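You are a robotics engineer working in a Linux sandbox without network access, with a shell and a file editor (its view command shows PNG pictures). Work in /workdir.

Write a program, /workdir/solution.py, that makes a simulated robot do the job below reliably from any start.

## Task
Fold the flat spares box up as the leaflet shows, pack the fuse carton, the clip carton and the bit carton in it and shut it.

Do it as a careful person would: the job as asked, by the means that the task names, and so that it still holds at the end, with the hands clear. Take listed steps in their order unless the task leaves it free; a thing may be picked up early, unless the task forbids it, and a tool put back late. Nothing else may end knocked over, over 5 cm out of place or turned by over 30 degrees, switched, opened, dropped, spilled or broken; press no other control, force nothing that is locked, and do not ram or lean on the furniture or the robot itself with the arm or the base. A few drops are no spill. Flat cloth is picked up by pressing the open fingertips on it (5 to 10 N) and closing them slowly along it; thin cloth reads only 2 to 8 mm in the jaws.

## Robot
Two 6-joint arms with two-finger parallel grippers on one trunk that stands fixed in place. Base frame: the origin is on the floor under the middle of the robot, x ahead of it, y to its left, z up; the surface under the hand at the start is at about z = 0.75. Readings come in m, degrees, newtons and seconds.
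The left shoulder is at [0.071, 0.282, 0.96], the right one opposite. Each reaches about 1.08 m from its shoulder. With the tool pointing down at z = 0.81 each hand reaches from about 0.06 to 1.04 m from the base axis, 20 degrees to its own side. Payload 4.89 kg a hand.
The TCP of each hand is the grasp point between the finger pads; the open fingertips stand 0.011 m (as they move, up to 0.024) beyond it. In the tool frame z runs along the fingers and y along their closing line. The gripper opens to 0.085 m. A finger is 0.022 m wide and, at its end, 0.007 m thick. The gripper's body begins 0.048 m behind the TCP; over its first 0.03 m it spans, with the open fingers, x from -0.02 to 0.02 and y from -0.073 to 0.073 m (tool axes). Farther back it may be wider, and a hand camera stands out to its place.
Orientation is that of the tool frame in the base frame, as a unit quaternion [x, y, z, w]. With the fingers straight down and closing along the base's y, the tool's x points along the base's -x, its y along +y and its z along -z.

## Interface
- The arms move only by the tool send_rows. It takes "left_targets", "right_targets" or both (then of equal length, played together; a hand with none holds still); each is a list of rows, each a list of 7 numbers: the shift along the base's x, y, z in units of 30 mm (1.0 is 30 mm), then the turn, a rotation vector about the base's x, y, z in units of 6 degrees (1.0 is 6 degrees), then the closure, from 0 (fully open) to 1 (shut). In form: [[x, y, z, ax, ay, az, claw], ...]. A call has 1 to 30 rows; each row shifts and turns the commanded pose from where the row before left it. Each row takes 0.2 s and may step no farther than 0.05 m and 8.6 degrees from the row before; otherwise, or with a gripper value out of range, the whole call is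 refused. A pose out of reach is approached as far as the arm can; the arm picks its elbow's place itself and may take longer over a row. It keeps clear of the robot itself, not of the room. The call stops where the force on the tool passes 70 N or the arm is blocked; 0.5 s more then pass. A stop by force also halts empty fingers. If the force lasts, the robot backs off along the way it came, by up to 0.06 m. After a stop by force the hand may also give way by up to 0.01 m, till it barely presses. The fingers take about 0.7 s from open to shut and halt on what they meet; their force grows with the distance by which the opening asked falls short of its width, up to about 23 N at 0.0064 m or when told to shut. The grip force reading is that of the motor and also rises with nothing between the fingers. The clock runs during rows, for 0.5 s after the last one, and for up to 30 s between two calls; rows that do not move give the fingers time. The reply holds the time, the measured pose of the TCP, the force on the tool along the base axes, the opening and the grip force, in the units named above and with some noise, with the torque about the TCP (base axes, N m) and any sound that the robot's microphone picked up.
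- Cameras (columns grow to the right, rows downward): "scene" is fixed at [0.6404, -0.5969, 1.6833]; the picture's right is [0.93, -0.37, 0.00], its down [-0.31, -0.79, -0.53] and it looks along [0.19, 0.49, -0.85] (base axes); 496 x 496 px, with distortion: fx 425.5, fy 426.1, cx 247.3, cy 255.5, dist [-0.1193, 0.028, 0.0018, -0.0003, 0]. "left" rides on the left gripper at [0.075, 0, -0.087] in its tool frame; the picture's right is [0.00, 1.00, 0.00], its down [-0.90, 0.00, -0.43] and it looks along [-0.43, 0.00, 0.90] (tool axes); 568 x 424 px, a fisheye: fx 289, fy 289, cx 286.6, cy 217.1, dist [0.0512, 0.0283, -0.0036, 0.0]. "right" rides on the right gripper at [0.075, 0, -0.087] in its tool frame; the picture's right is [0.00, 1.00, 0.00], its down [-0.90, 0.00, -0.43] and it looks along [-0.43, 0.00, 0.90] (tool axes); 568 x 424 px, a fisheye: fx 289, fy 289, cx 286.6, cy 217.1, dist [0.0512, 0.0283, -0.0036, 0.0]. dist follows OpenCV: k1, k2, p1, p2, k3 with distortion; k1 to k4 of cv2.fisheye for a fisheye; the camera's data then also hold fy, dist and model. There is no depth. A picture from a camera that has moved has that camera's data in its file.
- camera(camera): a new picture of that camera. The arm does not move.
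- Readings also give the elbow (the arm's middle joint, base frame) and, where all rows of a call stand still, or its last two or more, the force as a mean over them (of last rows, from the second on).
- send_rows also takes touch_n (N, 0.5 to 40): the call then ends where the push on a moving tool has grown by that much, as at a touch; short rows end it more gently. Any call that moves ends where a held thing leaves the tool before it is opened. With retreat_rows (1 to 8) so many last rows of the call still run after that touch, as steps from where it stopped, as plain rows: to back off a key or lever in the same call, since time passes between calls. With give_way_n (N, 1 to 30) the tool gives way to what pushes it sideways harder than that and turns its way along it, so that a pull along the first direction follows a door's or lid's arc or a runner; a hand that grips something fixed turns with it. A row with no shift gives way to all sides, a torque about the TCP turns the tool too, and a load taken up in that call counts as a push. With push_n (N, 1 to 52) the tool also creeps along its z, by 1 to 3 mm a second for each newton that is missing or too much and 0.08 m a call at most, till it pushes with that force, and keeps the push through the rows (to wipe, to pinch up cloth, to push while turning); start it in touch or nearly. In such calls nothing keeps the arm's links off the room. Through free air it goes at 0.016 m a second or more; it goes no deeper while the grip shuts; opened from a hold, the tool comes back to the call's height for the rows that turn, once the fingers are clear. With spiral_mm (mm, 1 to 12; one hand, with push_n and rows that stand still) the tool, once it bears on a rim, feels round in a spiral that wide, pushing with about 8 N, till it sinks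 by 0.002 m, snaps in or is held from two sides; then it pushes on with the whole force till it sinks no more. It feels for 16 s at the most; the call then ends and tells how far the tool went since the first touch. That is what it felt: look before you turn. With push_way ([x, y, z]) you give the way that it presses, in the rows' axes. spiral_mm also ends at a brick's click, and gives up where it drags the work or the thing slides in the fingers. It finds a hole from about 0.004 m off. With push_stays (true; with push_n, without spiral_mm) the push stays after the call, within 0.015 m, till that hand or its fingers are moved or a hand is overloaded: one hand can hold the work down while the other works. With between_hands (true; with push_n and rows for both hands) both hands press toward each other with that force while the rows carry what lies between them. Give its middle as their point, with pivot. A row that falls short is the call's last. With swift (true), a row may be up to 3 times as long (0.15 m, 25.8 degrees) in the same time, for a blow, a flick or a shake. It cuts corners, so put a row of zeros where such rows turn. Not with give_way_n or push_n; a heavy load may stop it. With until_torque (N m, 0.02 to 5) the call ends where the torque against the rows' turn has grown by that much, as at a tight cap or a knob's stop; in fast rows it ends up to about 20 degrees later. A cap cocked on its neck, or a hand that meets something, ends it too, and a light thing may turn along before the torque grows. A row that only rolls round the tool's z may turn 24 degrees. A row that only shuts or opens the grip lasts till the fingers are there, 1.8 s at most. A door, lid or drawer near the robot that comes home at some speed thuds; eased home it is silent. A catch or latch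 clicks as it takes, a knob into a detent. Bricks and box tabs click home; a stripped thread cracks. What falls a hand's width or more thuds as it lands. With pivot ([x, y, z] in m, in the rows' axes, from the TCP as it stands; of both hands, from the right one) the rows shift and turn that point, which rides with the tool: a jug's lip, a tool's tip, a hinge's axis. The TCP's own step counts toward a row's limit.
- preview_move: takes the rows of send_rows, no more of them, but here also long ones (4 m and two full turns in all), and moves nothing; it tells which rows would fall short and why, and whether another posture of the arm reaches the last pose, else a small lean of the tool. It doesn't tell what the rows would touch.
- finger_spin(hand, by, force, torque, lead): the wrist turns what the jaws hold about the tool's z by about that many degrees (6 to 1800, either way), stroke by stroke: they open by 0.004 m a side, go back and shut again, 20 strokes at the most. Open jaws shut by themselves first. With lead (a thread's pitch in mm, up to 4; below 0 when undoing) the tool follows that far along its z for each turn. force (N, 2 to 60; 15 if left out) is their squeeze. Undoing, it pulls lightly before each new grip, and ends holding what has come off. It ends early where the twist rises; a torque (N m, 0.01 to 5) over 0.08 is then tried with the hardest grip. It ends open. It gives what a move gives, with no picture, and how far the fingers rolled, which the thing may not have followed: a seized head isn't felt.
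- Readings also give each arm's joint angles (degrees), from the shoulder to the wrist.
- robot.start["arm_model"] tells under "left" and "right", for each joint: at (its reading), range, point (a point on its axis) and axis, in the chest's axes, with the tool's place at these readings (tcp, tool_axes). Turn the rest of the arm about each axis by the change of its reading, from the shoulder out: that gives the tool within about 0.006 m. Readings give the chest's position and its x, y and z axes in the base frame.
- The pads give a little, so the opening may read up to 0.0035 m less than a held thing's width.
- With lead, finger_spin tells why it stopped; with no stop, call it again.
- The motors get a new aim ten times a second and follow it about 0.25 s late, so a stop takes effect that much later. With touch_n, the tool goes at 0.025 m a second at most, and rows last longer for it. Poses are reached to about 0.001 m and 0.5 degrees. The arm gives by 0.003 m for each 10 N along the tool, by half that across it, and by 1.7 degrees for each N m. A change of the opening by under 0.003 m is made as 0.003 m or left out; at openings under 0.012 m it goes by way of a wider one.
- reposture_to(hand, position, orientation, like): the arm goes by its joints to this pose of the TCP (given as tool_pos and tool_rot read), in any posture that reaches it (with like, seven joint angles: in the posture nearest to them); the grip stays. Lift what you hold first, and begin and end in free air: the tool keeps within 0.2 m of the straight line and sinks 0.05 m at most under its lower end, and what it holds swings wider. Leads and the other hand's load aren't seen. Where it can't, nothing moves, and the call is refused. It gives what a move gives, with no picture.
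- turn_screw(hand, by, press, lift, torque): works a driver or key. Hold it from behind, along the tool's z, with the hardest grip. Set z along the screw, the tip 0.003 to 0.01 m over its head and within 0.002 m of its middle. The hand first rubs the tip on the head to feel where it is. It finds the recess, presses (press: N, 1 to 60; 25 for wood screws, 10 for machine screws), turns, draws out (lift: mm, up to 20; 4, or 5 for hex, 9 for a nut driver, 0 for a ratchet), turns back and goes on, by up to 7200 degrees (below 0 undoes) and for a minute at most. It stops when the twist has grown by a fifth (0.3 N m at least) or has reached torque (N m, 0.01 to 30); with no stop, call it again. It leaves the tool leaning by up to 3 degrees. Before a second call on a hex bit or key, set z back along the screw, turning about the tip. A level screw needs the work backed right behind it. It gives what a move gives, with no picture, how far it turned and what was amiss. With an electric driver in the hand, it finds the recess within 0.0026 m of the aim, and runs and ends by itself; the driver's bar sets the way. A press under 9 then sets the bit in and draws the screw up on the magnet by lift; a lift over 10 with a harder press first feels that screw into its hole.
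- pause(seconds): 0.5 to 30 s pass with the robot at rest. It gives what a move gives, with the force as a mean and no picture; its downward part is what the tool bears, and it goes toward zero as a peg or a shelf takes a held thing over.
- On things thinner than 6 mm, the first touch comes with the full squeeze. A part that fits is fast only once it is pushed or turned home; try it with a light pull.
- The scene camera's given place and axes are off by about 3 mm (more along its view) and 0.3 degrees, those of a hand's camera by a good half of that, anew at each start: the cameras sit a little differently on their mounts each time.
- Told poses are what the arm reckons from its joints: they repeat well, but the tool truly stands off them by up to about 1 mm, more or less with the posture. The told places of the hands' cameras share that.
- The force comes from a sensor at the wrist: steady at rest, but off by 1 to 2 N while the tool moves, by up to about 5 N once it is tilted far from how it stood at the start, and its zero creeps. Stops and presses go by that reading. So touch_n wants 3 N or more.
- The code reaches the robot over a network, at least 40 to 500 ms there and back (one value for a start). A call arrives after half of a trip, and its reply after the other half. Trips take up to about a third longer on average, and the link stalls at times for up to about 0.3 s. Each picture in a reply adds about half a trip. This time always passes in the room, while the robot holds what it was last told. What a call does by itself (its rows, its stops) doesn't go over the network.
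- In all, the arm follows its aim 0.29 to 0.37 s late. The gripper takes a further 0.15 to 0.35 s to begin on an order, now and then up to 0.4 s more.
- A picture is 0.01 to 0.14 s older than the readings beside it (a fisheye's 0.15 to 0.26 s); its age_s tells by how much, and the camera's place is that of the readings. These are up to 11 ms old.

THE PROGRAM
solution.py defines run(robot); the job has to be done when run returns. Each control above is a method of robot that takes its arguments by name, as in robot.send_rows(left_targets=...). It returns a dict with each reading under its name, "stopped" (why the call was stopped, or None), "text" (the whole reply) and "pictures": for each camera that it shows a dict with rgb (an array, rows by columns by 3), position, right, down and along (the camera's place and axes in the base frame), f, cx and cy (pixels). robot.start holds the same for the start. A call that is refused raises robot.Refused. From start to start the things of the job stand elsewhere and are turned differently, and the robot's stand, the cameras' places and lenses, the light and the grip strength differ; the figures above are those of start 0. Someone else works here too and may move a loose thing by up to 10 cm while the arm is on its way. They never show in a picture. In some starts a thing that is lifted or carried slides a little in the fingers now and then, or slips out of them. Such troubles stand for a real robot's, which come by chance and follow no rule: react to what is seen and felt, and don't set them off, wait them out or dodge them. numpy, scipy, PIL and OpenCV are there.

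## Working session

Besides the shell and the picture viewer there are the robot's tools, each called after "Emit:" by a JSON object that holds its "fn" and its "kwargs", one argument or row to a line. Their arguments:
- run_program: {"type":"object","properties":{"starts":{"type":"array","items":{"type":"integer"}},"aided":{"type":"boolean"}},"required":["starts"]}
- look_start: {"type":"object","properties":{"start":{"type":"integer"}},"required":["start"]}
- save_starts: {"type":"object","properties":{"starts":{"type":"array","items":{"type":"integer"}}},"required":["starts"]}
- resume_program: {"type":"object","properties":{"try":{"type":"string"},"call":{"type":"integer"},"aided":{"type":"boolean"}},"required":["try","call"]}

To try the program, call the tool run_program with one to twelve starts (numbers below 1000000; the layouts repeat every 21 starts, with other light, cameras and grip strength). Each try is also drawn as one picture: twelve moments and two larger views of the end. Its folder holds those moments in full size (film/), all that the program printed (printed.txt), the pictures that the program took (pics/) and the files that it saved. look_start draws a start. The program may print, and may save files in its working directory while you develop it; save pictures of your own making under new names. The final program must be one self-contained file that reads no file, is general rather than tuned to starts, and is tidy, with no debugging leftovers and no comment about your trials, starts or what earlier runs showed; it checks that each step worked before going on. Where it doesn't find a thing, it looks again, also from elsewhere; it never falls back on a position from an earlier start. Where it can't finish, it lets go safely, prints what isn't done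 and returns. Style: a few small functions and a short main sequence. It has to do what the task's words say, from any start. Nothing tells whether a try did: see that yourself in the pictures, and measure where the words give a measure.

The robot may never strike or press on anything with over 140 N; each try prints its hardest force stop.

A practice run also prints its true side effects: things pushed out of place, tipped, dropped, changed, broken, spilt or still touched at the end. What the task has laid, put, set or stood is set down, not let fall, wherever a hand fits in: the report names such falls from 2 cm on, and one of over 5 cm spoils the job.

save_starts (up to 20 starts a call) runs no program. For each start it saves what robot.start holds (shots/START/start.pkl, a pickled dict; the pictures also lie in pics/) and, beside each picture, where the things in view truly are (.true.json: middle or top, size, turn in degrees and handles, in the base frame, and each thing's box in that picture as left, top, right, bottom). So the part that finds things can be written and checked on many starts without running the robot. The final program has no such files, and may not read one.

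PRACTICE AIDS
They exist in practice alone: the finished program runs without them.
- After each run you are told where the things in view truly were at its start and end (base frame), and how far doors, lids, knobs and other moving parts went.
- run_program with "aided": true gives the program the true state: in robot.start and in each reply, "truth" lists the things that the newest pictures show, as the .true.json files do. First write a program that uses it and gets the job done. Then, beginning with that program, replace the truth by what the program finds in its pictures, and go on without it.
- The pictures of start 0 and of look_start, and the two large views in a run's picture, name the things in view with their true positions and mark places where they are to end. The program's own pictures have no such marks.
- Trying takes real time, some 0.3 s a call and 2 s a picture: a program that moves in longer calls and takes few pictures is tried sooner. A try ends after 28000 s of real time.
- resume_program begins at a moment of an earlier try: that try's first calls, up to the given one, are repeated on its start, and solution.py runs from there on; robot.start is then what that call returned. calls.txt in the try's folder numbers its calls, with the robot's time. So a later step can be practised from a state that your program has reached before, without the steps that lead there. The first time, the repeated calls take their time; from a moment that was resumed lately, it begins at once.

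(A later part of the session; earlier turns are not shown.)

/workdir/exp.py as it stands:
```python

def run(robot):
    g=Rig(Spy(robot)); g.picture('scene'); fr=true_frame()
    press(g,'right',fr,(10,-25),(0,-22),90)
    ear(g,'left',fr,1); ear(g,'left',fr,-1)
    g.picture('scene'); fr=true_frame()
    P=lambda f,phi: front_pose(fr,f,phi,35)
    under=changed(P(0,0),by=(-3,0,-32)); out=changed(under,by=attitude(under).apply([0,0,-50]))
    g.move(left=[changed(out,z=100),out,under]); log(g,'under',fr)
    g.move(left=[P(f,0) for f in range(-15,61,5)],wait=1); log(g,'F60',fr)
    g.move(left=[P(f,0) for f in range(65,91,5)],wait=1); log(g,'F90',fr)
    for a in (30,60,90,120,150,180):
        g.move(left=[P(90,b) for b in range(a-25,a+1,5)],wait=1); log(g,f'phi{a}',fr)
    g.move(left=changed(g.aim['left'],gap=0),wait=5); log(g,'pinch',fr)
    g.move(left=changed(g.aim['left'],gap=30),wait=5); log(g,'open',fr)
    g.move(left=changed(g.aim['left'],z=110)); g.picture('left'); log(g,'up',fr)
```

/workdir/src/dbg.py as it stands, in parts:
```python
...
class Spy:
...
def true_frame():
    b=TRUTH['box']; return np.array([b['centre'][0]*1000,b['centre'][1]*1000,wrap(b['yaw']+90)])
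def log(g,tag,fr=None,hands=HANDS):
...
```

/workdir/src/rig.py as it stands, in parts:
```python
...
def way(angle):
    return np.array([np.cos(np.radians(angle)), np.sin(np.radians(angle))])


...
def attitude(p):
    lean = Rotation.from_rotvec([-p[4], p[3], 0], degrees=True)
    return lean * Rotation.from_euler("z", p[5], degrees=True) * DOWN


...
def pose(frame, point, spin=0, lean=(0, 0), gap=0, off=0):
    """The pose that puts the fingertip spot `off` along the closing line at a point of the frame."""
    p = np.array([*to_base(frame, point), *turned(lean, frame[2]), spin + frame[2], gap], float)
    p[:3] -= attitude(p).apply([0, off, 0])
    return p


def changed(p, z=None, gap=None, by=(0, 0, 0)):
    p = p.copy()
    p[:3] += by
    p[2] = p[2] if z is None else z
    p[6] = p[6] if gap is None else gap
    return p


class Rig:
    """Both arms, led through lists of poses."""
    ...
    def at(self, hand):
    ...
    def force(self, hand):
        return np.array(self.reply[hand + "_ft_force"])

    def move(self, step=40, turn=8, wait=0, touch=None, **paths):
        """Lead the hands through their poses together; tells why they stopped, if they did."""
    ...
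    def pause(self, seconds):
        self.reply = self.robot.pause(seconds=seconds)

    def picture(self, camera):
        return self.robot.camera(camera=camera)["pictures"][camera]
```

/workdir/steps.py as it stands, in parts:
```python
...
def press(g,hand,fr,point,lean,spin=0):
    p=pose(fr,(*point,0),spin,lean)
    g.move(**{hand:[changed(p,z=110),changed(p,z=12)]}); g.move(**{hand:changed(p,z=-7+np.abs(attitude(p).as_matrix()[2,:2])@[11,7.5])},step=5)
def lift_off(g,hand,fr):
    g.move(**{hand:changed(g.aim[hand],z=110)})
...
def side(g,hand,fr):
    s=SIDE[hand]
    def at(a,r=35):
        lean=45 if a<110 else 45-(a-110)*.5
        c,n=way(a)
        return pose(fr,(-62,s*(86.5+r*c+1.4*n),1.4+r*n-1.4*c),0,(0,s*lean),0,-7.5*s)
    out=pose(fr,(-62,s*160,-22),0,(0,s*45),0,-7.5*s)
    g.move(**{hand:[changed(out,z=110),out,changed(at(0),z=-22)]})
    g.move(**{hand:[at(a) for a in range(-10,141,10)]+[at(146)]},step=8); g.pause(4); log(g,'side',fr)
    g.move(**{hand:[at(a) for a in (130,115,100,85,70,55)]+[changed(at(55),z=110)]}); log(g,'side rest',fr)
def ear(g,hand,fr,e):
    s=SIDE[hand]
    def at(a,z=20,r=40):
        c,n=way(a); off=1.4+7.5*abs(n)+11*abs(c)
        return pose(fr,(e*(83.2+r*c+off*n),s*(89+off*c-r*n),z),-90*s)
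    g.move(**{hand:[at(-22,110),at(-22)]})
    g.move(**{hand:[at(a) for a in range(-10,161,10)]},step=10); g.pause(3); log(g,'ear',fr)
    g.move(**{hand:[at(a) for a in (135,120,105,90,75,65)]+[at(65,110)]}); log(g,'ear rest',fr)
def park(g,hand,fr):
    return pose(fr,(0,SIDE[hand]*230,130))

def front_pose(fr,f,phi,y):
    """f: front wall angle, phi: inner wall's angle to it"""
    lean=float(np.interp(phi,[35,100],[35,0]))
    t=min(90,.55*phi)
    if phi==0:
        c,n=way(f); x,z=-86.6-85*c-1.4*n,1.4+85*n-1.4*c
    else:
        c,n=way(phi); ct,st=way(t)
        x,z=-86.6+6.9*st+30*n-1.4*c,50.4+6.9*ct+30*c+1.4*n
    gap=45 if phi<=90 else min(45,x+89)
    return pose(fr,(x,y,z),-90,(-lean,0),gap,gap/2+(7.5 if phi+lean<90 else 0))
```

```bash
cd /workdir && python3 - <<'EOF'
s=open('exp.py').read()
s=s.replace('''    under=changed(P(0,0),by=(-3,0,-32)); out=changed(under,by=attitude(under).apply([0,0,-50]))
    g.move(left=[changed(out,z=100),out,under]); log(g,'under',fr)
''','''    under=changed(P(0,0),by=(-6,0,-38)); out=changed(under,by=(-28,0,20))
    g.move(left=[changed(out,z=100),out,out,under]); log(g,'under',fr)
''')
open('exp.py','w').write(s)
EOF
cat src/rig.py src/dbg.py steps.py exp.py > solution.py
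```

```text
(no output)
```

Emit:
{"fn": "resume_program", "kwargs": {
  "try": "012_start2",
  "call": 37,
  "aided": true
}}

```text
start 2: the program ran to its end; ended at 177 s after 25 calls; force stops 0; side effects: spares box is still touched; picture: runs/015_start2/film.png
truly, at the start (base frame, m): flat spares box middle [0.739, -0.137, 0.751], turned -1.0 degrees; fuse carton middle [0.627, 0.305, 0.769], turned -98.0 degrees; flat spares box inside top [0.739, -0.135, 0.753], turned -1.0 degrees; clip carton middle [0.709, 0.298, 0.769], turned -94.0 degrees; bit carton middle [0.79, 0.292, 0.768], turned -90.0 degrees; flat spares box left side middle [0.628, -0.134, 0.751], turned to 0.0 degrees (shut 90.0, open 0.0); flat spares box left front ear middle [0.626, -0.247, 0.751], turned to -0.0 degrees (shut 90.0, open 0.0); flat spares box left back ear middle [0.631, -0.024, 0.751], turned to 0.0 degrees (shut 90.0, open 0.0); spares board middle [0.709, 0.298, 0.754], turned -94.0 degrees; flat spares box front wall middle [0.737, -0.248, 0.751], turned to -0.0 degrees (shut 90.0, open 0.0); flat spares box wall top middle [0.736, -0.276, 0.751], turned to -0.0 degrees (shut 90.0, open 0.0); flat spares box back wall middle [0.742, -0.026, 0.751], turned to -0.0 degrees (shut 90.0, open 0.0); flat spares box inner wall middle [0.735, -0.303, 0.751], turned to -0.0 degrees (shut 90.0, open 0.0); flat spares box left lid wing middle [0.643, 0.086, 0.751], turned to 0.0 degrees (shut 90.0, open 0.0); flat spares box lid flap middle [0.746, 0.182, 0.751], turned to 0.0 degrees (shut 90.0, open 0.0); steel parts dish middle [0.68, 0.64, 0.762], turned -90.0 degrees
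truly, at the end (base frame, m): flat spares box middle [0.545, -0.079, 0.751], turned -90.0 degrees; fuse carton middle [0.627, 0.305, 0.769], turned -98.0 degrees; flat spares box inside top [0.547, -0.079, 0.753], turned -90.0 degrees; clip carton middle [0.709, 0.298, 0.769], turned -94.0 degrees; bit carton middle [0.79, 0.292, 0.768], turned -90.0 degrees; flat spares box right side middle [0.545, -0.172, 0.775], turned to 74.8 degrees (shut 90.0, open 0.0); flat spares box inner wall middle [0.434, -0.079, 0.821], turned to 47.7 degrees (shut 90.0, open 0.0); flat spares box right back ear middle [0.629, -0.145, 0.782], turned to 89.4 degrees (shut 90.0, open 0.0); flat spares box right front ear middle [0.46, -0.144, 0.783], turned to 87.0 degrees (shut 90.0, open 0.0); flat spares box wall top middle [0.429, -0.079, 0.795], turned to 3.3 degrees (shut 90.0, open 0.0); flat spares box left front ear middle [0.462, -0.013, 0.784], turned to 89.3 degrees (shut 90.0, open 0.0); flat spares box back wall middle [0.656, -0.079, 0.752], turned to 0.1 degrees (shut 90.0, open 0.0); flat spares box front wall middle [0.444, -0.079, 0.772], turned to 55.0 degrees (shut 90.0, open 0.0); flat spares box left back ear middle [0.629, -0.011, 0.783], turned to 88.8 degrees (shut 90.0, open 0.0); flat spares box left side middle [0.545, 0.015, 0.775], turned to 72.4 degrees (shut 90.0, open 0.0); flat spares box lid middle [0.762, -0.079, 0.752], turned to -0.1 degrees (shut 90.0, open 0.0)
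truly, parts that move: flat spares box left side turns from 90 (shut) to 0 (open) degrees: 0 at the start, 0 to 78.2 on the way, 72.4 at the end; flat spares box left front ear turns from 90 (shut) to 0 (open) degrees: -0 at the start, -1.1 to 156 on the way, 89.3 at the end; flat spares box left back ear turns from 90 (shut) to 0 (open) degrees: 0 at the start, -1.1 to 155.1 on the way, 88.8 at the end; flat spares box front wall turns from 90 (shut) to 0 (open) degrees: -0 at the start, -1.5 to 99.6 on the way, 55 at the end; flat spares box wall top turns from 90 (shut) to 0 (open) degrees: -0 at the start, -0.1 to 15.2 on the way, 3.3 at the end; flat spares box back wall turns from 90 (shut) to 0 (open) degrees: -0 at the start, -0 to 0.1 on the way, 0.1 at the end; flat spares box inner wall turns from 90 (shut) to 0 (open) degrees: -0 at the start, -0 to 82.8 on the way, 47.7 at the end; flat spares box left lid wing turns from 90 (shut) to 0 (open) degrees: 0 at the start, 0 to 0 on the way, 0 at the end
0.1]g0 f[ 0.2  0.2 -0.3] r[ 11.2 -25.4   5.9]g0 f[-2.2 -0.3 23.1] box(1,-0,0,h0,t0) L=73 R=75 rf=88 lb=89 rb=90
 10 ear       l[-50.2  61.9  19.3]g0 f[-0.1 -0.3 -0.2] r[ 11.7 -25.3   5.9]g0 f[-2.1 -0.3 23.5] box(1,-0,0,h0,t0) L=74 R=75 lf=156 rf=88 lb=89 rb=90
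 11 ear rest  l[-111.7   58.2  109.7]g0 f[ 0.   0.2 -0.6] r[ 11.7 -25.3   5.9]g0 f[-1.6 -0.4 23.4] box(1,1,0,h0,t0) L=74 R=75 lf=89 rf=88 lb=89 rb=90
 13 under     l[-202.    35.3  -55.3]g46 f[ 0.2 -0.1  1.5] r[ 10.7 -26.1   5.9]g0 f[-1.5 -0.2 23.7] box(0,0,0,h0,t0) L=74 R=75 lf=89 rf=88 lb=89 rb=90
 14 F60       l[-155.    35.1   57. ]g46 f[-0.5  0.   0.9] r[ 12.  -26.8   5.9]g0 f[ 1.7 -1.3 22.3] box(3,-1,0,h0,t0) L=74 R=75 lf=89 rf=88 lb=89 rb=90 F=54 T=8 I=8
 15 F90       l[-112.6   35.1   69.4]g46 f[-0.1 -1.2  1.5] r[ 12.  -26.7   5.9]g0 f[ 1.6 -1.2 22.6] box(3,-1,0,h0,t0) L=74 R=75 lf=89 rf=88 lb=89 rb=90 F=82 T=7 I=6
 16 phi30     l[-95.6  34.7  66.7]g46 f[-0.3 -0.5  3.3] r[ 12.  -26.7   5.9]g0 f[ 1.8 -1.3 22.3] box(3,-1,0,h0,t0) L=74 R=75 lf=103 rf=103 lb=89 rb=90 F=94 T=7 I=6
 17 phi60     l[-86.4  35.   63.5]g46 f[-1.8  1.3  5.9] r[ 12.  -26.7   5.9]g0 f[ 2.1 -1.4 22.5] box(3,-1,0,h0,t0) L=72 R=74 lf=125 rf=129 lb=89 rb=90 F=98 T=13 I=10
 18 phi90     l[-77.4  34.7  60.9]g47 f[-18.1   4.9  15.7] r[ 13.  -27.    5.7]g0 f[ 6.7 -0.3 19.9] box(4,-1,0,h-1,t0) L=70 R=72 lf=127 rf=134 lb=89 rb=90 F=100 T=12 I=10
 19 phi120    l[-73.3  34.3  55.7]g42 f[-20.8   8.2  38.6] r[ 14.1 -27.3   5.7]g0 f[ 8.2 -1.6 19.2] box(6,-1,0,h-1,t0) L=69 R=72 lf=100 rf=101 lb=89 rb=90 F=94 T=15 I=18
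 20 phi150    l[-73.8  34.   53.3]g38 f[-12.   11.5  61.2] r[ 14.4 -27.5   5.6]g0 f[ 6.2 -3.2 15.7] box(6,-2,0,h-1,t0) L=69 R=72 lf=92 rf=90 lb=89 rb=90 F=87 T=15 I=30
 21 phi180    l[-80.9  34.5  31.2]g46 f[ 1.9  0.8 17.9] r[ 13.2 -27.4   6. ]g0 f[ 6.2 -2.8 20.7] box(5,-2,0,h-1,t0) L=70 R=72 lf=92 rf=87 lb=89 rb=89 F=74 T=11 I=77
 22 pinch     l[-81.7  34.2  30.3]g44 f[ 0.2  2.2 19.2] r[ 12.6 -27.2   6. ]g0 f[ 3.8 -2.1 21.8] box(4,-1,0,h-1,t0) L=71 R=74 lf=94 rf=88 lb=89 rb=89 F=74 T=10 I=81
 23 open      l[-83.1  34.3  29.6]g45 f[-2.4  1.7 19.4] r[ 12.4 -27.1   6. ]g0 f[ 3.4 -2.1 21.3] box(4,-1,0,h-1,t0) L=72 R=75 lf=93 rf=87 lb=89 rb=89 F=73 T=10 I=83
   !24 stopped in row 3 (left hand): the held thing left the tool; the commanded pose is now the measured one
 25 up        l[-83.3  35.3 109.1]g30 f[-0.2  0.1  0.2] r[ 12.2 -27.    6.5]g0 f[ 0.7 -0.1  0.9] box(4,-1,0,h-1,t0) L=72 R=75 lf=89 rf=87 lb=89 rb=89 F=55 T=3 I=48
```

```bash
cd /workdir
python3 - <<'EOF'
s=open('steps.py').read()
s=s.replace("[at(a) for a in range(-10,141,10)]+[at(146)]},step=8); g.pause(4)","[at(a) for a in range(-10,161,10)]},step=8); g.pause(5)")
s=s.replace("(130,115,100,85,70,55)]+[changed(at(55),z=110)]","(145,130,115,100,85,70)]+[changed(at(70),z=110)]")
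s=s.replace("at(-22,110),at(-22)","at(-35,110),at(-35)").replace("range(-10,161,10)]},step=10","range(-20,161,10)]},step=10").replace("s*(89+off","s*(87+off")
i=s.index('def front_pose')
s=s[:i]+'''def roll_pose(fr,f,phi,y,gap=0):
    """f: front wall angle, phi: inner wall's angle to it"""
    lean=float(np.interp(phi,[35,100],[35,0]))
    t=min(90,.55*phi)
    if phi==0:
        c,n=way(f); x,z=-86.6-85*c-1.4*n,1.4+85*n-1.4*c
    else:
        c,n=way(phi); ct,st=way(t)
        x,z=-86.6+6.9*st+32*n-1.4*c,50.4+6.9*ct+32*c+1.4*n
    return pose(fr,(x,y,z),-90,(-lean,0),0,float(np.interp(phi+lean,[80,100],[7.5,-7.5])))
'''
open('steps.py','w').write(s)
open('exp.py','w').write('''
def run(robot):
    g=Rig(Spy(robot)); g.picture('scene'); fr=true_frame()
    press(g,'right',fr,(10,-25),(0,-22),90); side(g,'left',fr)
    g.move(left=park(g,'left',fr)); lift_off(g,'right',fr); g.move(right=park(g,'right',fr))
    press(g,'left',fr,(10,25),(0,22),-90); side(g,'right',fr)
    ear(g,'right',fr,-1); ear(g,'right',fr,1)
    g.move(right=park(g,'right',fr)); lift_off(g,'left',fr); g.move(left=park(g,'left',fr))
    g.picture('scene'); fr=true_frame()
    press(g,'right',fr,(10,-25),(0,-22),90)
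    ear(g,'left',fr,1); ear(g,'left',fr,-1)
    g.picture('scene'); fr=true_frame()
    P=lambda f,phi: roll_pose(fr,f,phi,35)
    under=changed(P(0,0),by=(-6,0,-38)); out=changed(under,by=(-28,0,20))
    g.move(left=[changed(out,z=100),out,out,under]); log(g,'under',fr,['left'])
    g.move(left=[P(f,0) for f in range(-15,91,5)],wait=1); log(g,'F90',fr,['left'])
    for a in (30,60,90,120,150):
        g.move(left=[P(90,b) for b in range(a-25,a+1,5)],wait=1); log(g,f'phi{a}',fr,['left'])
    g.pause(4); log(g,'held',fr)
    g.move(left=[P(90,b) for b in range(140,0,-15)]+[P(f,0) for f in (90,80,70)]+[changed(P(70,0),z=120)]); log(g,'rest',fr)
''')
EOF
cat src/rig.py src/dbg.py steps.py exp.py > solution.py; sed -n 8,12p runs/012_start2/calls.txt
```

```text
8 19.2 s send_rows
9 20.6 s send_rows
10 23.8 s send_rows
11 24.0 s camera
12 26.7 s send_rows
```

Emit:
{"fn": "resume_program", "kwargs": {
  "try": "012_start2",
  "call": 10,
  "aided": true
}}

```text
start 2: the program ran to its end; ended at 173 s after 48 calls; force stops 2, the hardest at 79 N; side effects: none; picture: runs/016_start2/film.png
truly, at the start (base frame, m): flat spares box middle [0.739, -0.137, 0.751], turned -1.0 degrees; fuse carton middle [0.627, 0.305, 0.769], turned -98.0 degrees; flat spares box inside top [0.739, -0.135, 0.753], turned -1.0 degrees; clip carton middle [0.709, 0.298, 0.769], turned -94.0 degrees; bit carton middle [0.79, 0.292, 0.768], turned -90.0 degrees; flat spares box left side middle [0.628, -0.134, 0.751], turned to 0.0 degrees (shut 90.0, open 0.0); flat spares box left front ear middle [0.626, -0.247, 0.751], turned to -0.0 degrees (shut 90.0, open 0.0); flat spares box left back ear middle [0.631, -0.024, 0.751], turned to 0.0 degrees (shut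 90.0, open 0.0); spares board middle [0.709, 0.298, 0.754], turned -94.0 degrees; flat spares box front wall middle [0.737, -0.248, 0.751], turned to -0.0 degrees (shut 90.0, open 0.0); flat spares box wall top middle [0.736, -0.276, 0.751], turned to -0.0 degrees (shut 90.0, open 0.0); flat spares box back wall middle [0.742, -0.026, 0.751], turned to -0.0 degrees (shut 90.0, open 0.0); flat spares box inner wall middle [0.735, -0.303, 0.751], turned to -0.0 degrees (shut 90.0, open 0.0); flat spares box left lid wing middle [0.643, 0.086, 0.751], turned to 0.0 degrees (shut 90.0, open 0.0); flat spares box lid flap middle [0.746, 0.182, 0.751], turned to 0.0 degrees (shut 90.0, open 0.0); steel parts dish middle [0.68, 0.64, 0.762], turned -90.0 degrees
truly, at the end (base frame, m): flat spares box middle [0.592, -0.109, 0.751], turned -111.0 degrees; fuse carton middle [0.627, 0.305, 0.769], turned -98.0 degrees; flat spares box inside top [0.593, -0.11, 0.753], turned -111.0 degrees; clip carton middle [0.709, 0.298, 0.769], turned -94.0 degrees; bit carton middle [0.79, 0.292, 0.768], turned -90.0 degrees; flat spares box front wall middle [0.499, -0.073, 0.773], turned to 58.4 degrees (shut 90.0, open 0.0); flat spares box right front ear middle [0.489, -0.142, 0.785], turned to 88.6 degrees (shut 90.0, open 0.0); flat spares box right side middle [0.558, -0.198, 0.775], turned to 69.0 degrees (shut 90.0, open 0.0); flat spares box wall top middle [0.486, -0.068, 0.796], turned to 7.0 degrees (shut 90.0, open 0.0); flat spares box inner wall middle [0.476, -0.064, 0.822], turned to 1.5 degrees (shut 90.0, open 0.0); flat spares box left front ear middle [0.538, -0.015, 0.785], turned to 88.9 degrees (shut 90.0, open 0.0); flat spares box left side middle [0.626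, -0.02, 0.774], turned to 67.8 degrees (shut 90.0, open 0.0); flat spares box right back ear middle [0.646, -0.204, 0.784], turned to 87.8 degrees (shut 90.0, open 0.0); flat spares box left back ear middle [0.695, -0.074, 0.785], turned to 88.4 degrees (shut 90.0, open 0.0); flat spares box back wall middle [0.696, -0.149, 0.751], turned to -0.0 degrees (shut 90.0, open 0.0); flat spares box lid middle [0.795, -0.187, 0.751], turned to 0.0 degrees (shut 90.0, open 0.0)
truly, parts that move: flat spares box left side turns from 90 (shut) to 0 (open) degrees: 0 at the start, 0 to 145.1 on the way, 67.8 at the end; flat spares box left front ear turns from 90 (shut) to 0 (open) degrees: -0 at the start, -24.7 to 155.2 on the way, 88.9 at the end; flat spares box left back ear turns from 90 (shut) to 0 (open) degrees: 0 at the start, -24.6 to 155.9 on the way, 88.4 at the end; flat spares box front wall turns from 90 (shut) to 0 (open) degrees: -0 at the start, -1.4 to 104.5 on the way, 58.4 at the end; flat spares box wall top turns from 90 (shut) to 0 (open) degrees: -0 at the start, -0.1 to 19.8 on the way, 7 at the end; flat spares box back wall turns from 90 (shut) to 0 (open) degrees: -0 at the start, -0 to 0.1 on the way, -0 at the end; flat spares box inner wall turns from 90 (shut) to 0 (open) degrees: -0 at the start, -1.8 to 8.8 on the way, 1.5 at the end; flat spares box left lid wing turns from 90 (shut) to 0 (open) degrees: 0 at the start, 0 to 0.1 on the way, 0.1 at the end
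10.9  -55.9  110.8]g0 f[-0.2 -0.3 -0.2] box(2,-1,0,h0,t0) L=84 R=81 lf=-10 rf=88 lb=-10 rb=-14
 23 ear       l[11.8 24.9  6.6]g0 f[ 0.2  2.1 20.2] r[ 51.1 -58.8  20.6]g0 f[ 0.8  0.1 -0.1] box(2,-1,0,h0,t0) L=84 R=82 lf=-10 rf=88 lb=-10 rb=154
 24 ear rest  l[11.8 24.9  6.6]g0 f[ 0.4  1.6 19.8] r[112.9 -55.6 109.6]g0 f[ 0.2 -0.1 -1.1] box(2,-1,0,h0,t0) L=84 R=81 lf=-10 rf=88 lb=-10 rb=88
 33 ear       l[50.6 60.2 20.8]g0 f[ 0.5 -0.3 -0.1] r[ 10.7 -23.8   6.2]g0 f[-3.  -0.2 21.8] box(1,-0,0,h0,t0) L=79 R=81 lf=-10 rf=87 lb=156 rb=88
 34 ear rest  l[111.9  56.7 110.9]g0 f[ 0.1  0.2 -0.2] r[ 10.8 -23.6   6.1]g0 f[-2.5  0.  21.9] box(1,-0,0,h0,t0) L=79 R=81 lf=-10 rf=87 lb=89 rb=88
 37 ear       l[-50.6  59.6  20.6]g0 f[-0.  -0.3  0.3] r[ 11.2 -23.7   6.1]g0 f[-1.9  0.  21.7] box(1,-0,0,h0,t0) L=80 R=81 lf=155 rf=87 lb=89 rb=88
 38 ear rest  l[-112.1   56.5  110.5]g0 f[0.  0.3 0. ] r[ 11.3 -23.7   6.1]g0 f[-1.7 -0.5 21.4] box(2,-0,0,h0,t0) L=80 R=81 lf=89 rf=87 lb=89 rb=88
 40 under     l[-183.8   35.6  -42.3]g0 f[-0.6  0.5  1.5] box(0,0,0,h0,t0) L=80 R=81 lf=89 rf=87 lb=89 rb=88
 41 F90       l[-93.8  35.1  82.7]g0 f[-0.1 -1.   1.3] box(2,-0,0,h0,t0) L=80 R=81 lf=89 rf=88 lb=89 rb=88 F=82 T=8 I=7
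 42 phi30     l[-76.7  34.8  82.3]g0 f[-1.1 -0.6  4.4] box(2,-0,0,h0,t0) L=80 R=81 lf=97 rf=99 lb=89 rb=88 F=92 T=10 I=8
 43 phi60     l[-64.9  35.2  76.3]g0 f[-11.6   2.8  13.2] box(2,-0,0,h-1,t0) L=77 R=80 lf=125 rf=138 lb=89 rb=88 F=96 T=20 I=9
 44 phi90     l[-54.   35.7  78.4]g0 f[-39.2  13.6  54.8] box(9,-4,0,h-5,t0) L=70 R=70 lf=150 rf=152 lb=89 rb=88 F=104 T=16 I=-2
   !45 stopped in row 2 (left hand): the force on the tool passed its limit at 79 N (the readings are from after the stop); the commanded pose is now the measured one
 45 phi120    l[-52.5  35.4  78.4]g0 f[-2.8  1.5  4.5] box(13,-5,0,h-6,t0) L=67 R=67 lf=135 rf=135 lb=89 rb=88 F=103 T=12 I=4
   !46 stopped in row 4 (left hand): the force on the tool passed its limit at 70 N (the readings are from after the stop); the commanded pose is now the measured one
 46 phi150    l[-48.2  34.7  53.7]g0 f[-1.2  1.5  6. ] box(26,-13,0,h-15,t0) L=66 R=66 lf=137 rf=137 lb=89 rb=88 F=104 T=8
 47 held      l[-48.2  34.9  53.7]g0 f[-1.1  0.3  4.9] r[ 19.8 -29.2   6.7]g0 f[ 0.6 -0.  -0.7] box(26,-13,0,h-15,t0) L=66 R=66 lf=137 rf=137 lb=89 rb=88 F=104 T=8
 48 rest      l[-122.9   35.   119.2]g0 f[ 1.5 -0.1  1.3] r[ 19.8 -29.2   6.6]g0 f[ 0.7  0.3 -0.9] box(50,-31,0,h-22,t0) L=68 R=69 lf=89 rf=89 lb=88 rb=88 F=58 T=7
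```

```bash
cd /workdir
cat > exp.py <<'EOF'

def run(robot):
    g=Rig(Spy(robot)); g.picture('scene'); fr=true_frame()
    press(g,'right',fr,(35,-25),(10,-20),90)
    ear(g,'left',fr,1); ear(g,'left',fr,-1)
    g.picture('scene'); fr=true_frame()
    P=lambda f,phi: roll_pose(fr,f,phi,35)
    under=changed(P(0,0),by=(-6,0,-38)); out=changed(under,by=(-28,0,20))
    g.move(left=[changed(out,z=100),out,out,under]); log(g,'under',fr,['left'])
    g.move(left=[P(f,0) for f in range(-15,91,5)],wait=1); log(g,'F90',fr,['left'])
    for a in (30,60,90,120,150):
        if g.move(left=[P(90,b) for b in range(a-25,a+1,5)],wait=1): return
        log(g,f'phi{a}',fr)
    g.pause(4); log(g,'held',fr)
    g.move(left=[P(90,b) for b in range(140,0,-15)]+[P(f,0) for f in (90,80,70)]+[changed(P(70,0),z=120)]); log(g,'rest',fr)
EOF
cat src/rig.py src/dbg.py steps.py exp.py > solution.py; sed -n 33,41p runs/016_start2/calls.txt
```

```text
33 99.8 s pause
34 103.3 s send_rows
35 106.6 s send_rows
36 108.0 s send_rows
37 111.2 s send_rows
38 111.4 s camera
39 115.3 s send_rows
40 116.8 s send_rows
41 120.6 s send_rows
```

Emit:
{"fn": "resume_program", "kwargs": {
  "try": "016_start2",
  "call": 37,
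  "aided": true
}}

```text
start 2: the program ran to its end; ended at 175 s after 21 calls; force stops 0; side effects: spares box is still touched; picture: runs/017_start2/film.png
truly, at the start (base frame, m): flat spares box middle [0.739, -0.137, 0.751], turned -1.0 degrees; fuse carton middle [0.627, 0.305, 0.769], turned -98.0 degrees; flat spares box inside top [0.739, -0.135, 0.753], turned -1.0 degrees; clip carton middle [0.709, 0.298, 0.769], turned -94.0 degrees; bit carton middle [0.79, 0.292, 0.768], turned -90.0 degrees; flat spares box left side middle [0.628, -0.134, 0.751], turned to 0.0 degrees (shut 90.0, open 0.0); flat spares box left front ear middle [0.626, -0.247, 0.751], turned to -0.0 degrees (shut 90.0, open 0.0); flat spares box left back ear middle [0.631, -0.024, 0.751], turned to 0.0 degrees (shut 90.0, open 0.0); spares board middle [0.709, 0.298, 0.754], turned -94.0 degrees; flat spares box front wall middle [0.737, -0.248, 0.751], turned to -0.0 degrees (shut 90.0, open 0.0); flat spares box wall top middle [0.736, -0.276, 0.751], turned to -0.0 degrees (shut 90.0, open 0.0); flat spares box back wall middle [0.742, -0.026, 0.751], turned to -0.0 degrees (shut 90.0, open 0.0); flat spares box inner wall middle [0.735, -0.303, 0.751], turned to -0.0 degrees (shut 90.0, open 0.0); flat spares box left lid wing middle [0.643, 0.086, 0.751], turned to 0.0 degrees (shut 90.0, open 0.0); flat spares box lid flap middle [0.746, 0.182, 0.751], turned to 0.0 degrees (shut 90.0, open 0.0); steel parts dish middle [0.68, 0.64, 0.762], turned -90.0 degrees
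truly, at the end (base frame, m): flat spares box middle [0.542, -0.08, 0.751], turned -89.0 degrees; fuse carton middle [0.627, 0.305, 0.769], turned -98.0 degrees; flat spares box inside top [0.544, -0.079, 0.753], turned -89.0 degrees; clip carton middle [0.709, 0.298, 0.769], turned -94.0 degrees; bit carton middle [0.79, 0.292, 0.768], turned -90.0 degrees; flat spares box right back ear middle [0.631, -0.139, 0.778], turned to 80.0 degrees (shut 90.0, open 0.0); flat spares box right side middle [0.544, -0.168, 0.776], turned to 86.2 degrees (shut 90.0, open 0.0); flat spares box inner wall middle [0.432, -0.081, 0.821], turned to 23.5 degrees (shut 90.0, open 0.0); flat spares box back wall middle [0.653, -0.078, 0.752], turned to 0.1 degrees (shut 90.0, open 0.0); flat spares box wall top middle [0.426, -0.081, 0.794], turned to 28.8 degrees (shut 90.0, open 0.0); flat spares box left back ear middle [0.624, -0.017, 0.778], turned to 89.5 degrees (shut 90.0, open 0.0); flat spares box right front ear middle [0.459, -0.14, 0.778], turned to 87.5 degrees (shut 90.0, open 0.0); flat spares box left front ear middle [0.457, -0.021, 0.779], turned to 89.1 degrees (shut 90.0, open 0.0); flat spares box left side middle [0.54, 0.009, 0.776], turned to 84.8 degrees (shut 90.0, open 0.0); flat spares box front wall middle [0.441, -0.081, 0.771], turned to 53.2 degrees (shut 90.0, open 0.0); flat spares box lid middle [0.759, -0.076, 0.752], turned to -0.1 degrees (shut 90.0, open 0.0)
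truly, parts that move: flat spares box left side turns from 90 (shut) to 0 (open) degrees: 0 at the start, 0 to 145.1 on the way, 84.8 at the end; flat spares box left front ear turns from 90 (shut) to 0 (open) degrees: -0 at the start, -24.7 to 155.7 on the way, 89.1 at the end; flat spares box left back ear turns from 90 (shut) to 0 (open) degrees: 0 at the start, -24.6 to 156.6 on the way, 89.5 at the end; flat spares box front wall turns from 90 (shut) to 0 (open) degrees: -0 at the start, -1.3 to 94.3 on the way, 53.2 at the end; flat spares box wall top turns from 90 (shut) to 0 (open) degrees: -0 at the start, -0.1 to 59.1 on the way, 28.8 at the end; flat spares box back wall turns from 90 (shut) to 0 (open) degrees: -0 at the start, -0.1 to 0.1 on the way, 0.1 at the end; flat spares box inner wall turns from 90 (shut) to 0 (open) degrees: -0 at the start, -0 to 44.4 on the way, 23.5 at the end; flat spares box left lid wing turns from 90 (shut) to 0 (open) degrees: 0 at the start, 0 to 0.1 on the way, 0.1 at the end
  6 ear       l[50.6 60.3 20.8]g0 f[0.7 0.2 0.1] r[ 35.7 -25.8   5.5]g0 f[-3.4 -0.7 20.5] box(1,-0,0,h0,t0) L=79 R=82 lf=-10 rf=87 lb=156 rb=80
  7 ear rest  l[111.2  56.8 110.4]g0 f[ 0.4  0.3 -0.3] r[ 35.7 -25.7   5.6]g0 f[-1.9 -1.  20. ] box(1,-0,0,h0,t0) L=79 R=82 rf=87 lb=90 rb=80
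 10 ear       l[-50.7  60.   20.3]g0 f[-0.1 -0.3  0.2] r[ 35.9 -25.7   5.8]g0 f[-1.9 -1.2 20.2] box(1,-0,0,h0,t0) L=80 R=82 lf=156 rf=87 lb=90 rb=80
 11 ear rest  l[-112.2   56.6  110.9]g0 f[0.1 0.2 0. ] r[ 36.  -25.7   5.8]g0 f[-1.8 -1.4 19.9] box(1,-0,0,h0,t0) L=80 R=82 lf=89 rf=87 lb=90 rb=80
 13 under     l[-183.2   35.3  -41.8]g0 f[ 0.9 -0.5  1.5] box(0,0,0,h0,t0) L=80 R=82 lf=89 rf=87 lb=90 rb=80
 14 F90       l[-94.2  35.   82.5]g0 f[-0.  -1.1  1.4] box(3,-0,0,h0,t0) L=80 R=82 lf=89 rf=88 lb=90 rb=80 F=82 T=7 I=6
 15 phi30     l[-76.8  34.8  82.3]g0 f[-1.1 -1.2  3.8] r[ 37. -26.   6.]g0 f[ 2.5 -1.4 19.1] box(3,-0,0,h0,t0) L=80 R=82 lf=96 rf=99 lb=90 rb=80 F=92 T=10 I=8
 16 phi60     l[-62.7  35.2  72.8]g0 f[-2.  -1.8  4.8] r[ 37. -26.   6.]g0 f[ 2.4 -1.1 18.8] box(3,-0,0,h0,t0) L=79 R=82 lf=109 rf=118 lb=90 rb=80 F=93 T=31 I=13
 17 phi90     l[-47.4  35.4  60.4]g0 f[-6.8 -0.7  9.2] r[ 37.1 -26.    6. ]g0 f[ 2.8 -1.1 18.7] box(3,-0,0,h0,t0) L=80 R=81 lf=116 rf=126 lb=90 rb=80 F=94 T=59 I=14
 18 phi120    l[-45.5  35.2  54.7]g0 f[-13.    5.2  38.7] r[ 37.4 -26.1   6. ]g0 f[ 5.4 -1.5 17. ] box(3,-0,0,h0,t0) L=82 R=82 lf=116 rf=123 lb=90 rb=80 F=94 T=47 I=40
 19 phi150    l[-46.6  35.   52.8]g0 f[ 6.3  7.3 61.1] r[ 37.2 -26.3   6.1]g0 f[ 4.9 -2.3 17.1] box(3,-0,0,h0,t0) L=83 R=83 lf=116 rf=123 lb=90 rb=80 F=93 T=48 I=44
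 20 held      l[-48.6  34.1  49.7]g0 f[ 2.7  4.9 54.1] r[ 36.5 -26.4   6. ]g0 f[ 2.6 -2.7 18.1] box(2,-1,0,h0,t0) L=87 R=88 lf=116 rf=124 lb=90 rb=80 F=92 T=54 I=44
 21 rest      l[-123.2   36.1  120.3]g0 f[ 1.5 -0.4  1.5] r[ 36.5 -26.4   6. ]g0 f[ 1.3 -2.7 19.5] box(2,-1,0,h0,t0) L=85 R=86 lf=89 rf=88 lb=90 rb=80 F=53 T=29 I=24
```

```bash
cd /workdir
python3 - <<'EOF'
s=open('steps.py').read()
s=s.replace("[at(a) for a in range(-10,161,10)]},step=8); g.pause(5)","[at(a) for a in range(-10,171,10)]},step=8); g.pause(6)")
s=s.replace("(145,130,115,100,85,70)]","(155,140,125,110,95,80,70)]")
s=s.replace("at(-35,110),at(-35)","at(-45,110),at(-45)").replace("range(-20,161,10)]},step=10","range(-30,141,10)]},step=10").replace("(135,120,105,90,75,65)]+[at(65,110)]","(120,105,90,75,55)]+[at(55,110)]")
s=s.replace("log(g,'ear',fr)","pass").replace("log(g,'ear rest',fr)","log(g,'ear rest',fr,[])").replace("log(g,'side',fr)","log(g,'side',fr,[hand])").replace("log(g,'side rest',fr)","log(g,'side rest',fr,[])")
open('steps.py','w').write(s)
open('exp.py','w').write('''
def run(robot):
    g=Rig(Spy(robot)); g.picture('scene'); fr=true_frame()
    press(g,'right',fr,(25,-25),(10,-20),90); side(g,'left',fr)
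    g.move(left=park(g,'left',fr)); lift_off(g,'right',fr); g.move(right=park(g,'right',fr))
    press(g,'left',fr,(10,25),(0,22),-90); side(g,'right',fr)
    ear(g,'right',fr,-1); ear(g,'right',fr,1)
    g.move(right=park(g,'right',fr)); lift_off(g,'left',fr); g.move(left=park(g,'left',fr))
    g.picture('scene'); fr=true_frame()
    press(g,'right',fr,(25,-25),(10,-20),90)
    ear(g,'left',fr,1); ear(g,'left',fr,-1)
    g.picture('scene'); fr=true_frame()
    P=lambda f,phi: roll_pose(fr,f,phi,35)
    under=changed(P(0,0),by=(-6,0,-38)); out=changed(under,by=(-28,0,20))
    g.move(left=[changed(out,z=100),out,out,under])
    g.move(left=[P(f,0) for f in range(-15,91,5)],wait=1); log(g,'F90',fr,['left'])
    for a in (30,60,90,120,150):
        if g.move(left=[P(90,b) for b in range(a-25,a+1,5)],wait=1): return
        log(g,f'phi{a}',fr,['left'])
        if np.linalg.norm(g.force('left'))>25: return
    g.pause(4); log(g,'held',fr)
    g.move(left=[P(90,b) for b in range(140,0,-15)]+[P(f,0) for f in (90,80,70)]+[changed(P(70,0),z=120)]); log(g,'rest',fr)
''')
EOF
cat src/rig.py src/dbg.py steps.py exp.py > solution.py
```

```text
(no output)
```

Emit:
{"fn": "resume_program", "kwargs": {
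  "try": "012_start2",
  "call": 10,
  "aided": true
}}

```text
start 2: the program ran to its end; ended at 175 s after 48 calls; force stops 0; side effects: spares box is still touched; picture: runs/018_start2/film.png
truly, at the start (base frame, m): flat spares box middle [0.739, -0.137, 0.751], turned -1.0 degrees; fuse carton middle [0.627, 0.305, 0.769], turned -98.0 degrees; flat spares box inside top [0.739, -0.135, 0.753], turned -1.0 degrees; clip carton middle [0.709, 0.298, 0.769], turned -94.0 degrees; bit carton middle [0.79, 0.292, 0.768], turned -90.0 degrees; flat spares box left side middle [0.628, -0.134, 0.751], turned to 0.0 degrees (shut 90.0, open 0.0); flat spares box left front ear middle [0.626, -0.247, 0.751], turned to -0.0 degrees (shut 90.0, open 0.0); flat spares box left back ear middle [0.631, -0.024, 0.751], turned to 0.0 degrees (shut 90.0, open 0.0); spares board middle [0.709, 0.298, 0.754], turned -94.0 degrees; flat spares box front wall middle [0.737, -0.248, 0.751], turned to -0.0 degrees (shut 90.0, open 0.0); flat spares box wall top middle [0.736, -0.276, 0.751], turned to -0.0 degrees (shut 90.0, open 0.0); flat spares box back wall middle [0.742, -0.026, 0.751], turned to -0.0 degrees (shut 90.0, open 0.0); flat spares box inner wall middle [0.735, -0.303, 0.751], turned to -0.0 degrees (shut 90.0, open 0.0); flat spares box left lid wing middle [0.643, 0.086, 0.751], turned to 0.0 degrees (shut 90.0, open 0.0); flat spares box lid flap middle [0.746, 0.182, 0.751], turned to 0.0 degrees (shut 90.0, open 0.0); steel parts dish middle [0.68, 0.64, 0.762], turned -90.0 degrees
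truly, at the end (base frame, m): flat spares box middle [0.544, -0.079, 0.751], turned -89.0 degrees; fuse carton middle [0.627, 0.305, 0.769], turned -98.0 degrees; flat spares box inside top [0.545, -0.079, 0.753], turned -89.0 degrees; clip carton middle [0.709, 0.298, 0.769], turned -94.0 degrees; bit carton middle [0.79, 0.292, 0.768], turned -90.0 degrees; flat spares box right side middle [0.545, -0.167, 0.776], turned to 86.3 degrees (shut 90.0, open 0.0); flat spares box right back ear middle [0.632, -0.139, 0.778], turned to 79.7 degrees (shut 90.0, open 0.0); flat spares box inner wall middle [0.438, -0.08, 0.813], turned to 52.5 degrees (shut 90.0, open 0.0); flat spares box back wall middle [0.655, -0.078, 0.751], turned to 0.0 degrees (shut 90.0, open 0.0); flat spares box wall top middle [0.423, -0.081, 0.791], turned to 28.8 degrees (shut 90.0, open 0.0); flat spares box left back ear middle [0.631, -0.017, 0.778], turned to 79.3 degrees (shut 90.0, open 0.0); flat spares box right front ear middle [0.458, -0.139, 0.778], turned to 83.7 degrees (shut 90.0, open 0.0); flat spares box left side middle [0.543, 0.009, 0.776], turned to 86.3 degrees (shut 90.0, open 0.0); flat spares box left front ear middle [0.457, -0.021, 0.778], turned to 83.7 degrees (shut 90.0, open 0.0); flat spares box front wall middle [0.44, -0.08, 0.77], turned to 47.6 degrees (shut 90.0, open 0.0); flat spares box lid middle [0.761, -0.077, 0.752], turned to -0.1 degrees (shut 90.0, open 0.0)
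truly, parts that move: flat spares box left side turns from 90 (shut) to 0 (open) degrees: 0 at the start, 0 to 156.2 on the way, 86.3 at the end; flat spares box left front ear turns from 90 (shut) to 0 (open) degrees: -0 at the start, -63.2 to 140.5 on the way, 83.7 at the end; flat spares box left back ear turns from 90 (shut) to 0 (open) degrees: 0 at the start, -63.2 to 139.3 on the way, 79.3 at the end; flat spares box front wall turns from 90 (shut) to 0 (open) degrees: -0 at the start, -1.9 to 91.4 on the way, 47.6 at the end; flat spares box wall top turns from 90 (shut) to 0 (open) degrees: -0 at the start, -0.1 to 56.2 on the way, 28.8 at the end; flat spares box back wall turns from 90 (shut) to 0 (open) degrees: -0 at the start, -0.1 to 0.1 on the way, 0 at the end; flat spares box inner wall turns from 90 (shut) to 0 (open) degrees: -0 at the start, -0 to 92.9 on the way, 52.5 at the end; flat spares box left lid wing turns from 90 (shut) to 0 (open) degrees: 0 at the start, 0 to 0 on the way, 0 at the end
  6 side      l[-60.7  58.8  13.7]g0 f[ 0.6  2.7 11.6] box(1,-2,0,h1,t0) L=156 lf=-63 lb=-63
  7 side rest box(1,-2,0,h1,t0) L=91 lf=-32 lb=-32
 15 side      r[-60.5 -59.4  12.9]g0 f[-0.7 -4.2 11.6] box(3,-1,0,h0,t0) L=91 R=159 lf=-32 rf=-72 lb=-32 rb=-72
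 16 side rest box(3,-1,0,h0,t0) L=91 R=93 lf=-32 rf=-39 lb=-32 rb=-39
 20 ear rest  box(3,-1,0,h0,t0) L=91 R=87 lf=-32 rf=78 lb=-32 rb=-39 F=-2
 24 ear rest  box(3,-2,0,h0,t0) L=91 R=87 lf=-32 rf=78 lb=-32 rb=80 F=-2
 34 ear rest  box(1,-0,0,h0,t0) L=85 R=87 lf=-32 rf=78 lb=79 rb=80 F=-2
 38 ear rest  box(1,-0,0,h0,t0) L=85 R=87 lf=80 rf=78 lb=79 rb=80 F=-2
 41 F90       l[-93.4  35.2  82.5]g0 f[-0.6 -1.1  2.1] box(3,-1,0,h0,t0) L=83 R=83 lf=88 rf=88 lb=79 rb=80 F=81 T=8 I=7
 42 phi30     l[-75.7  35.2  82.4]g0 f[-1.3  0.3  4.1] box(3,-1,0,h0,t0) L=83 R=83 lf=91 rf=91 lb=79 rb=80 F=91 T=11 I=9
 43 phi60     l[-61.4  35.4  72.2]g0 f[-2.5 -1.3  3.9] box(3,-0,0,h0,t0) L=83 R=83 lf=97 rf=96 lb=79 rb=80 F=91 T=37 I=13
 44 phi90     l[-45.6  35.3  58.8]g0 f[-3.4 -0.4  5.2] box(3,-0,0,h0,t0) L=83 R=83 lf=100 rf=99 lb=79 rb=80 F=91 T=56 I=26
 45 phi120    l[-42.9  35.1  40.8]g0 f[0.3 0.7 5. ] box(3,-0,0,h0,t0) L=85 R=85 lf=95 rf=95 lb=79 rb=80 F=91 T=52 I=63
 46 phi150    l[-52.   35.6  27.8]g0 f[ 2.7 -0.4  6.8] box(3,-0,0,h0,t0) L=86 R=86 lf=89 rf=89 lb=79 rb=80 F=88 T=53 I=91
 47 held      l[-52.6  35.7  26.3]g0 f[ 2.1 -0.2  4.3] r[ 27.7 -25.4   5.8]g0 f[ 1.4 -0.7 17.2] box(3,-0,0,h0,t0) L=86 R=86 lf=89 rf=89 lb=79 rb=80 F=88 T=55 I=93
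 48 rest      l[-122.5   36.6  119.9]g0 f[ 1.5 -0.3  1. ] r[ 27.7 -25.4   5.9]g0 f[ 1.6 -1.1 16.9] box(3,-0,0,h0,t0) L=86 R=86 lf=84 rf=84 lb=79 rb=80 F=48 T=29 I=52
```

```bash
cd /workdir
cat >> steps.py <<'EOF'
def front_pose(fr,f,phi,y):
    """f: front wall angle, phi: inner wall's angle to it"""
    lean=float(np.interp(phi,[35,100],[35,0]))
    t=float(np.interp(phi,[0,90,150,180],[0,55,65,90]))
    if phi==0:
        c,n=way(f); x,z=-86.6-85*c-1.4*n,1.4+85*n-1.4*c
    else:
        c,n=way(phi); ct,st=way(t)
        x,z=-86.6+6.9*st+32*n-1.4*c,50.4+6.9*ct+32*c+1.4*n
    gap=46 if phi<=90 else min(46,x+89)
    return pose(fr,(x,y,z),-90,(-lean,0),gap,gap/2+float(np.interp(phi+lean,[80,100],[7.5,0])))
EOF
cat > exp.py <<'EOF'

def run(robot):
    g=Rig(Spy(robot)); g.picture('scene'); fr=true_frame(); fr[0]+=2
    P=lambda f,phi: front_pose(fr,f,phi,35)
    under=changed(P(0,0),by=(-8,0,-38)); out=changed(under,by=(-28,0,20))
    g.move(left=[changed(out,z=100),out,out,under])
    g.move(left=[P(f,0) for f in range(-15,91,5)],wait=1); log(g,'F90',fr,['left'])
    for a in (30,60,90,120,150,180):
        if g.move(left=[P(90,b) for b in range(a-25,a+1,5)],wait=1): return
        log(g,f'phi{a}',fr,['left'])
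        if np.linalg.norm(g.force('left'))>25: return
    g.move(left=changed(g.aim['left'],gap=0),wait=5); log(g,'pinch',fr); print(g.reply['left_gripper_force'])
    g.move(left=changed(g.aim['left'],gap=30),wait=5); log(g,'open',fr)
    g.move(left=changed(g.aim['left'],z=110)); g.picture('left'); log(g,'up',fr)
EOF
cat src/rig.py src/dbg.py steps.py exp.py > solution.py; sed -n 46,50p runs/018_start2/calls.txt
```

```text
46 139.9 s send_rows
47 143.6 s pause
48 146.0 s send_rows
49 146.2 s camera
50 149.3 s send_rows
```

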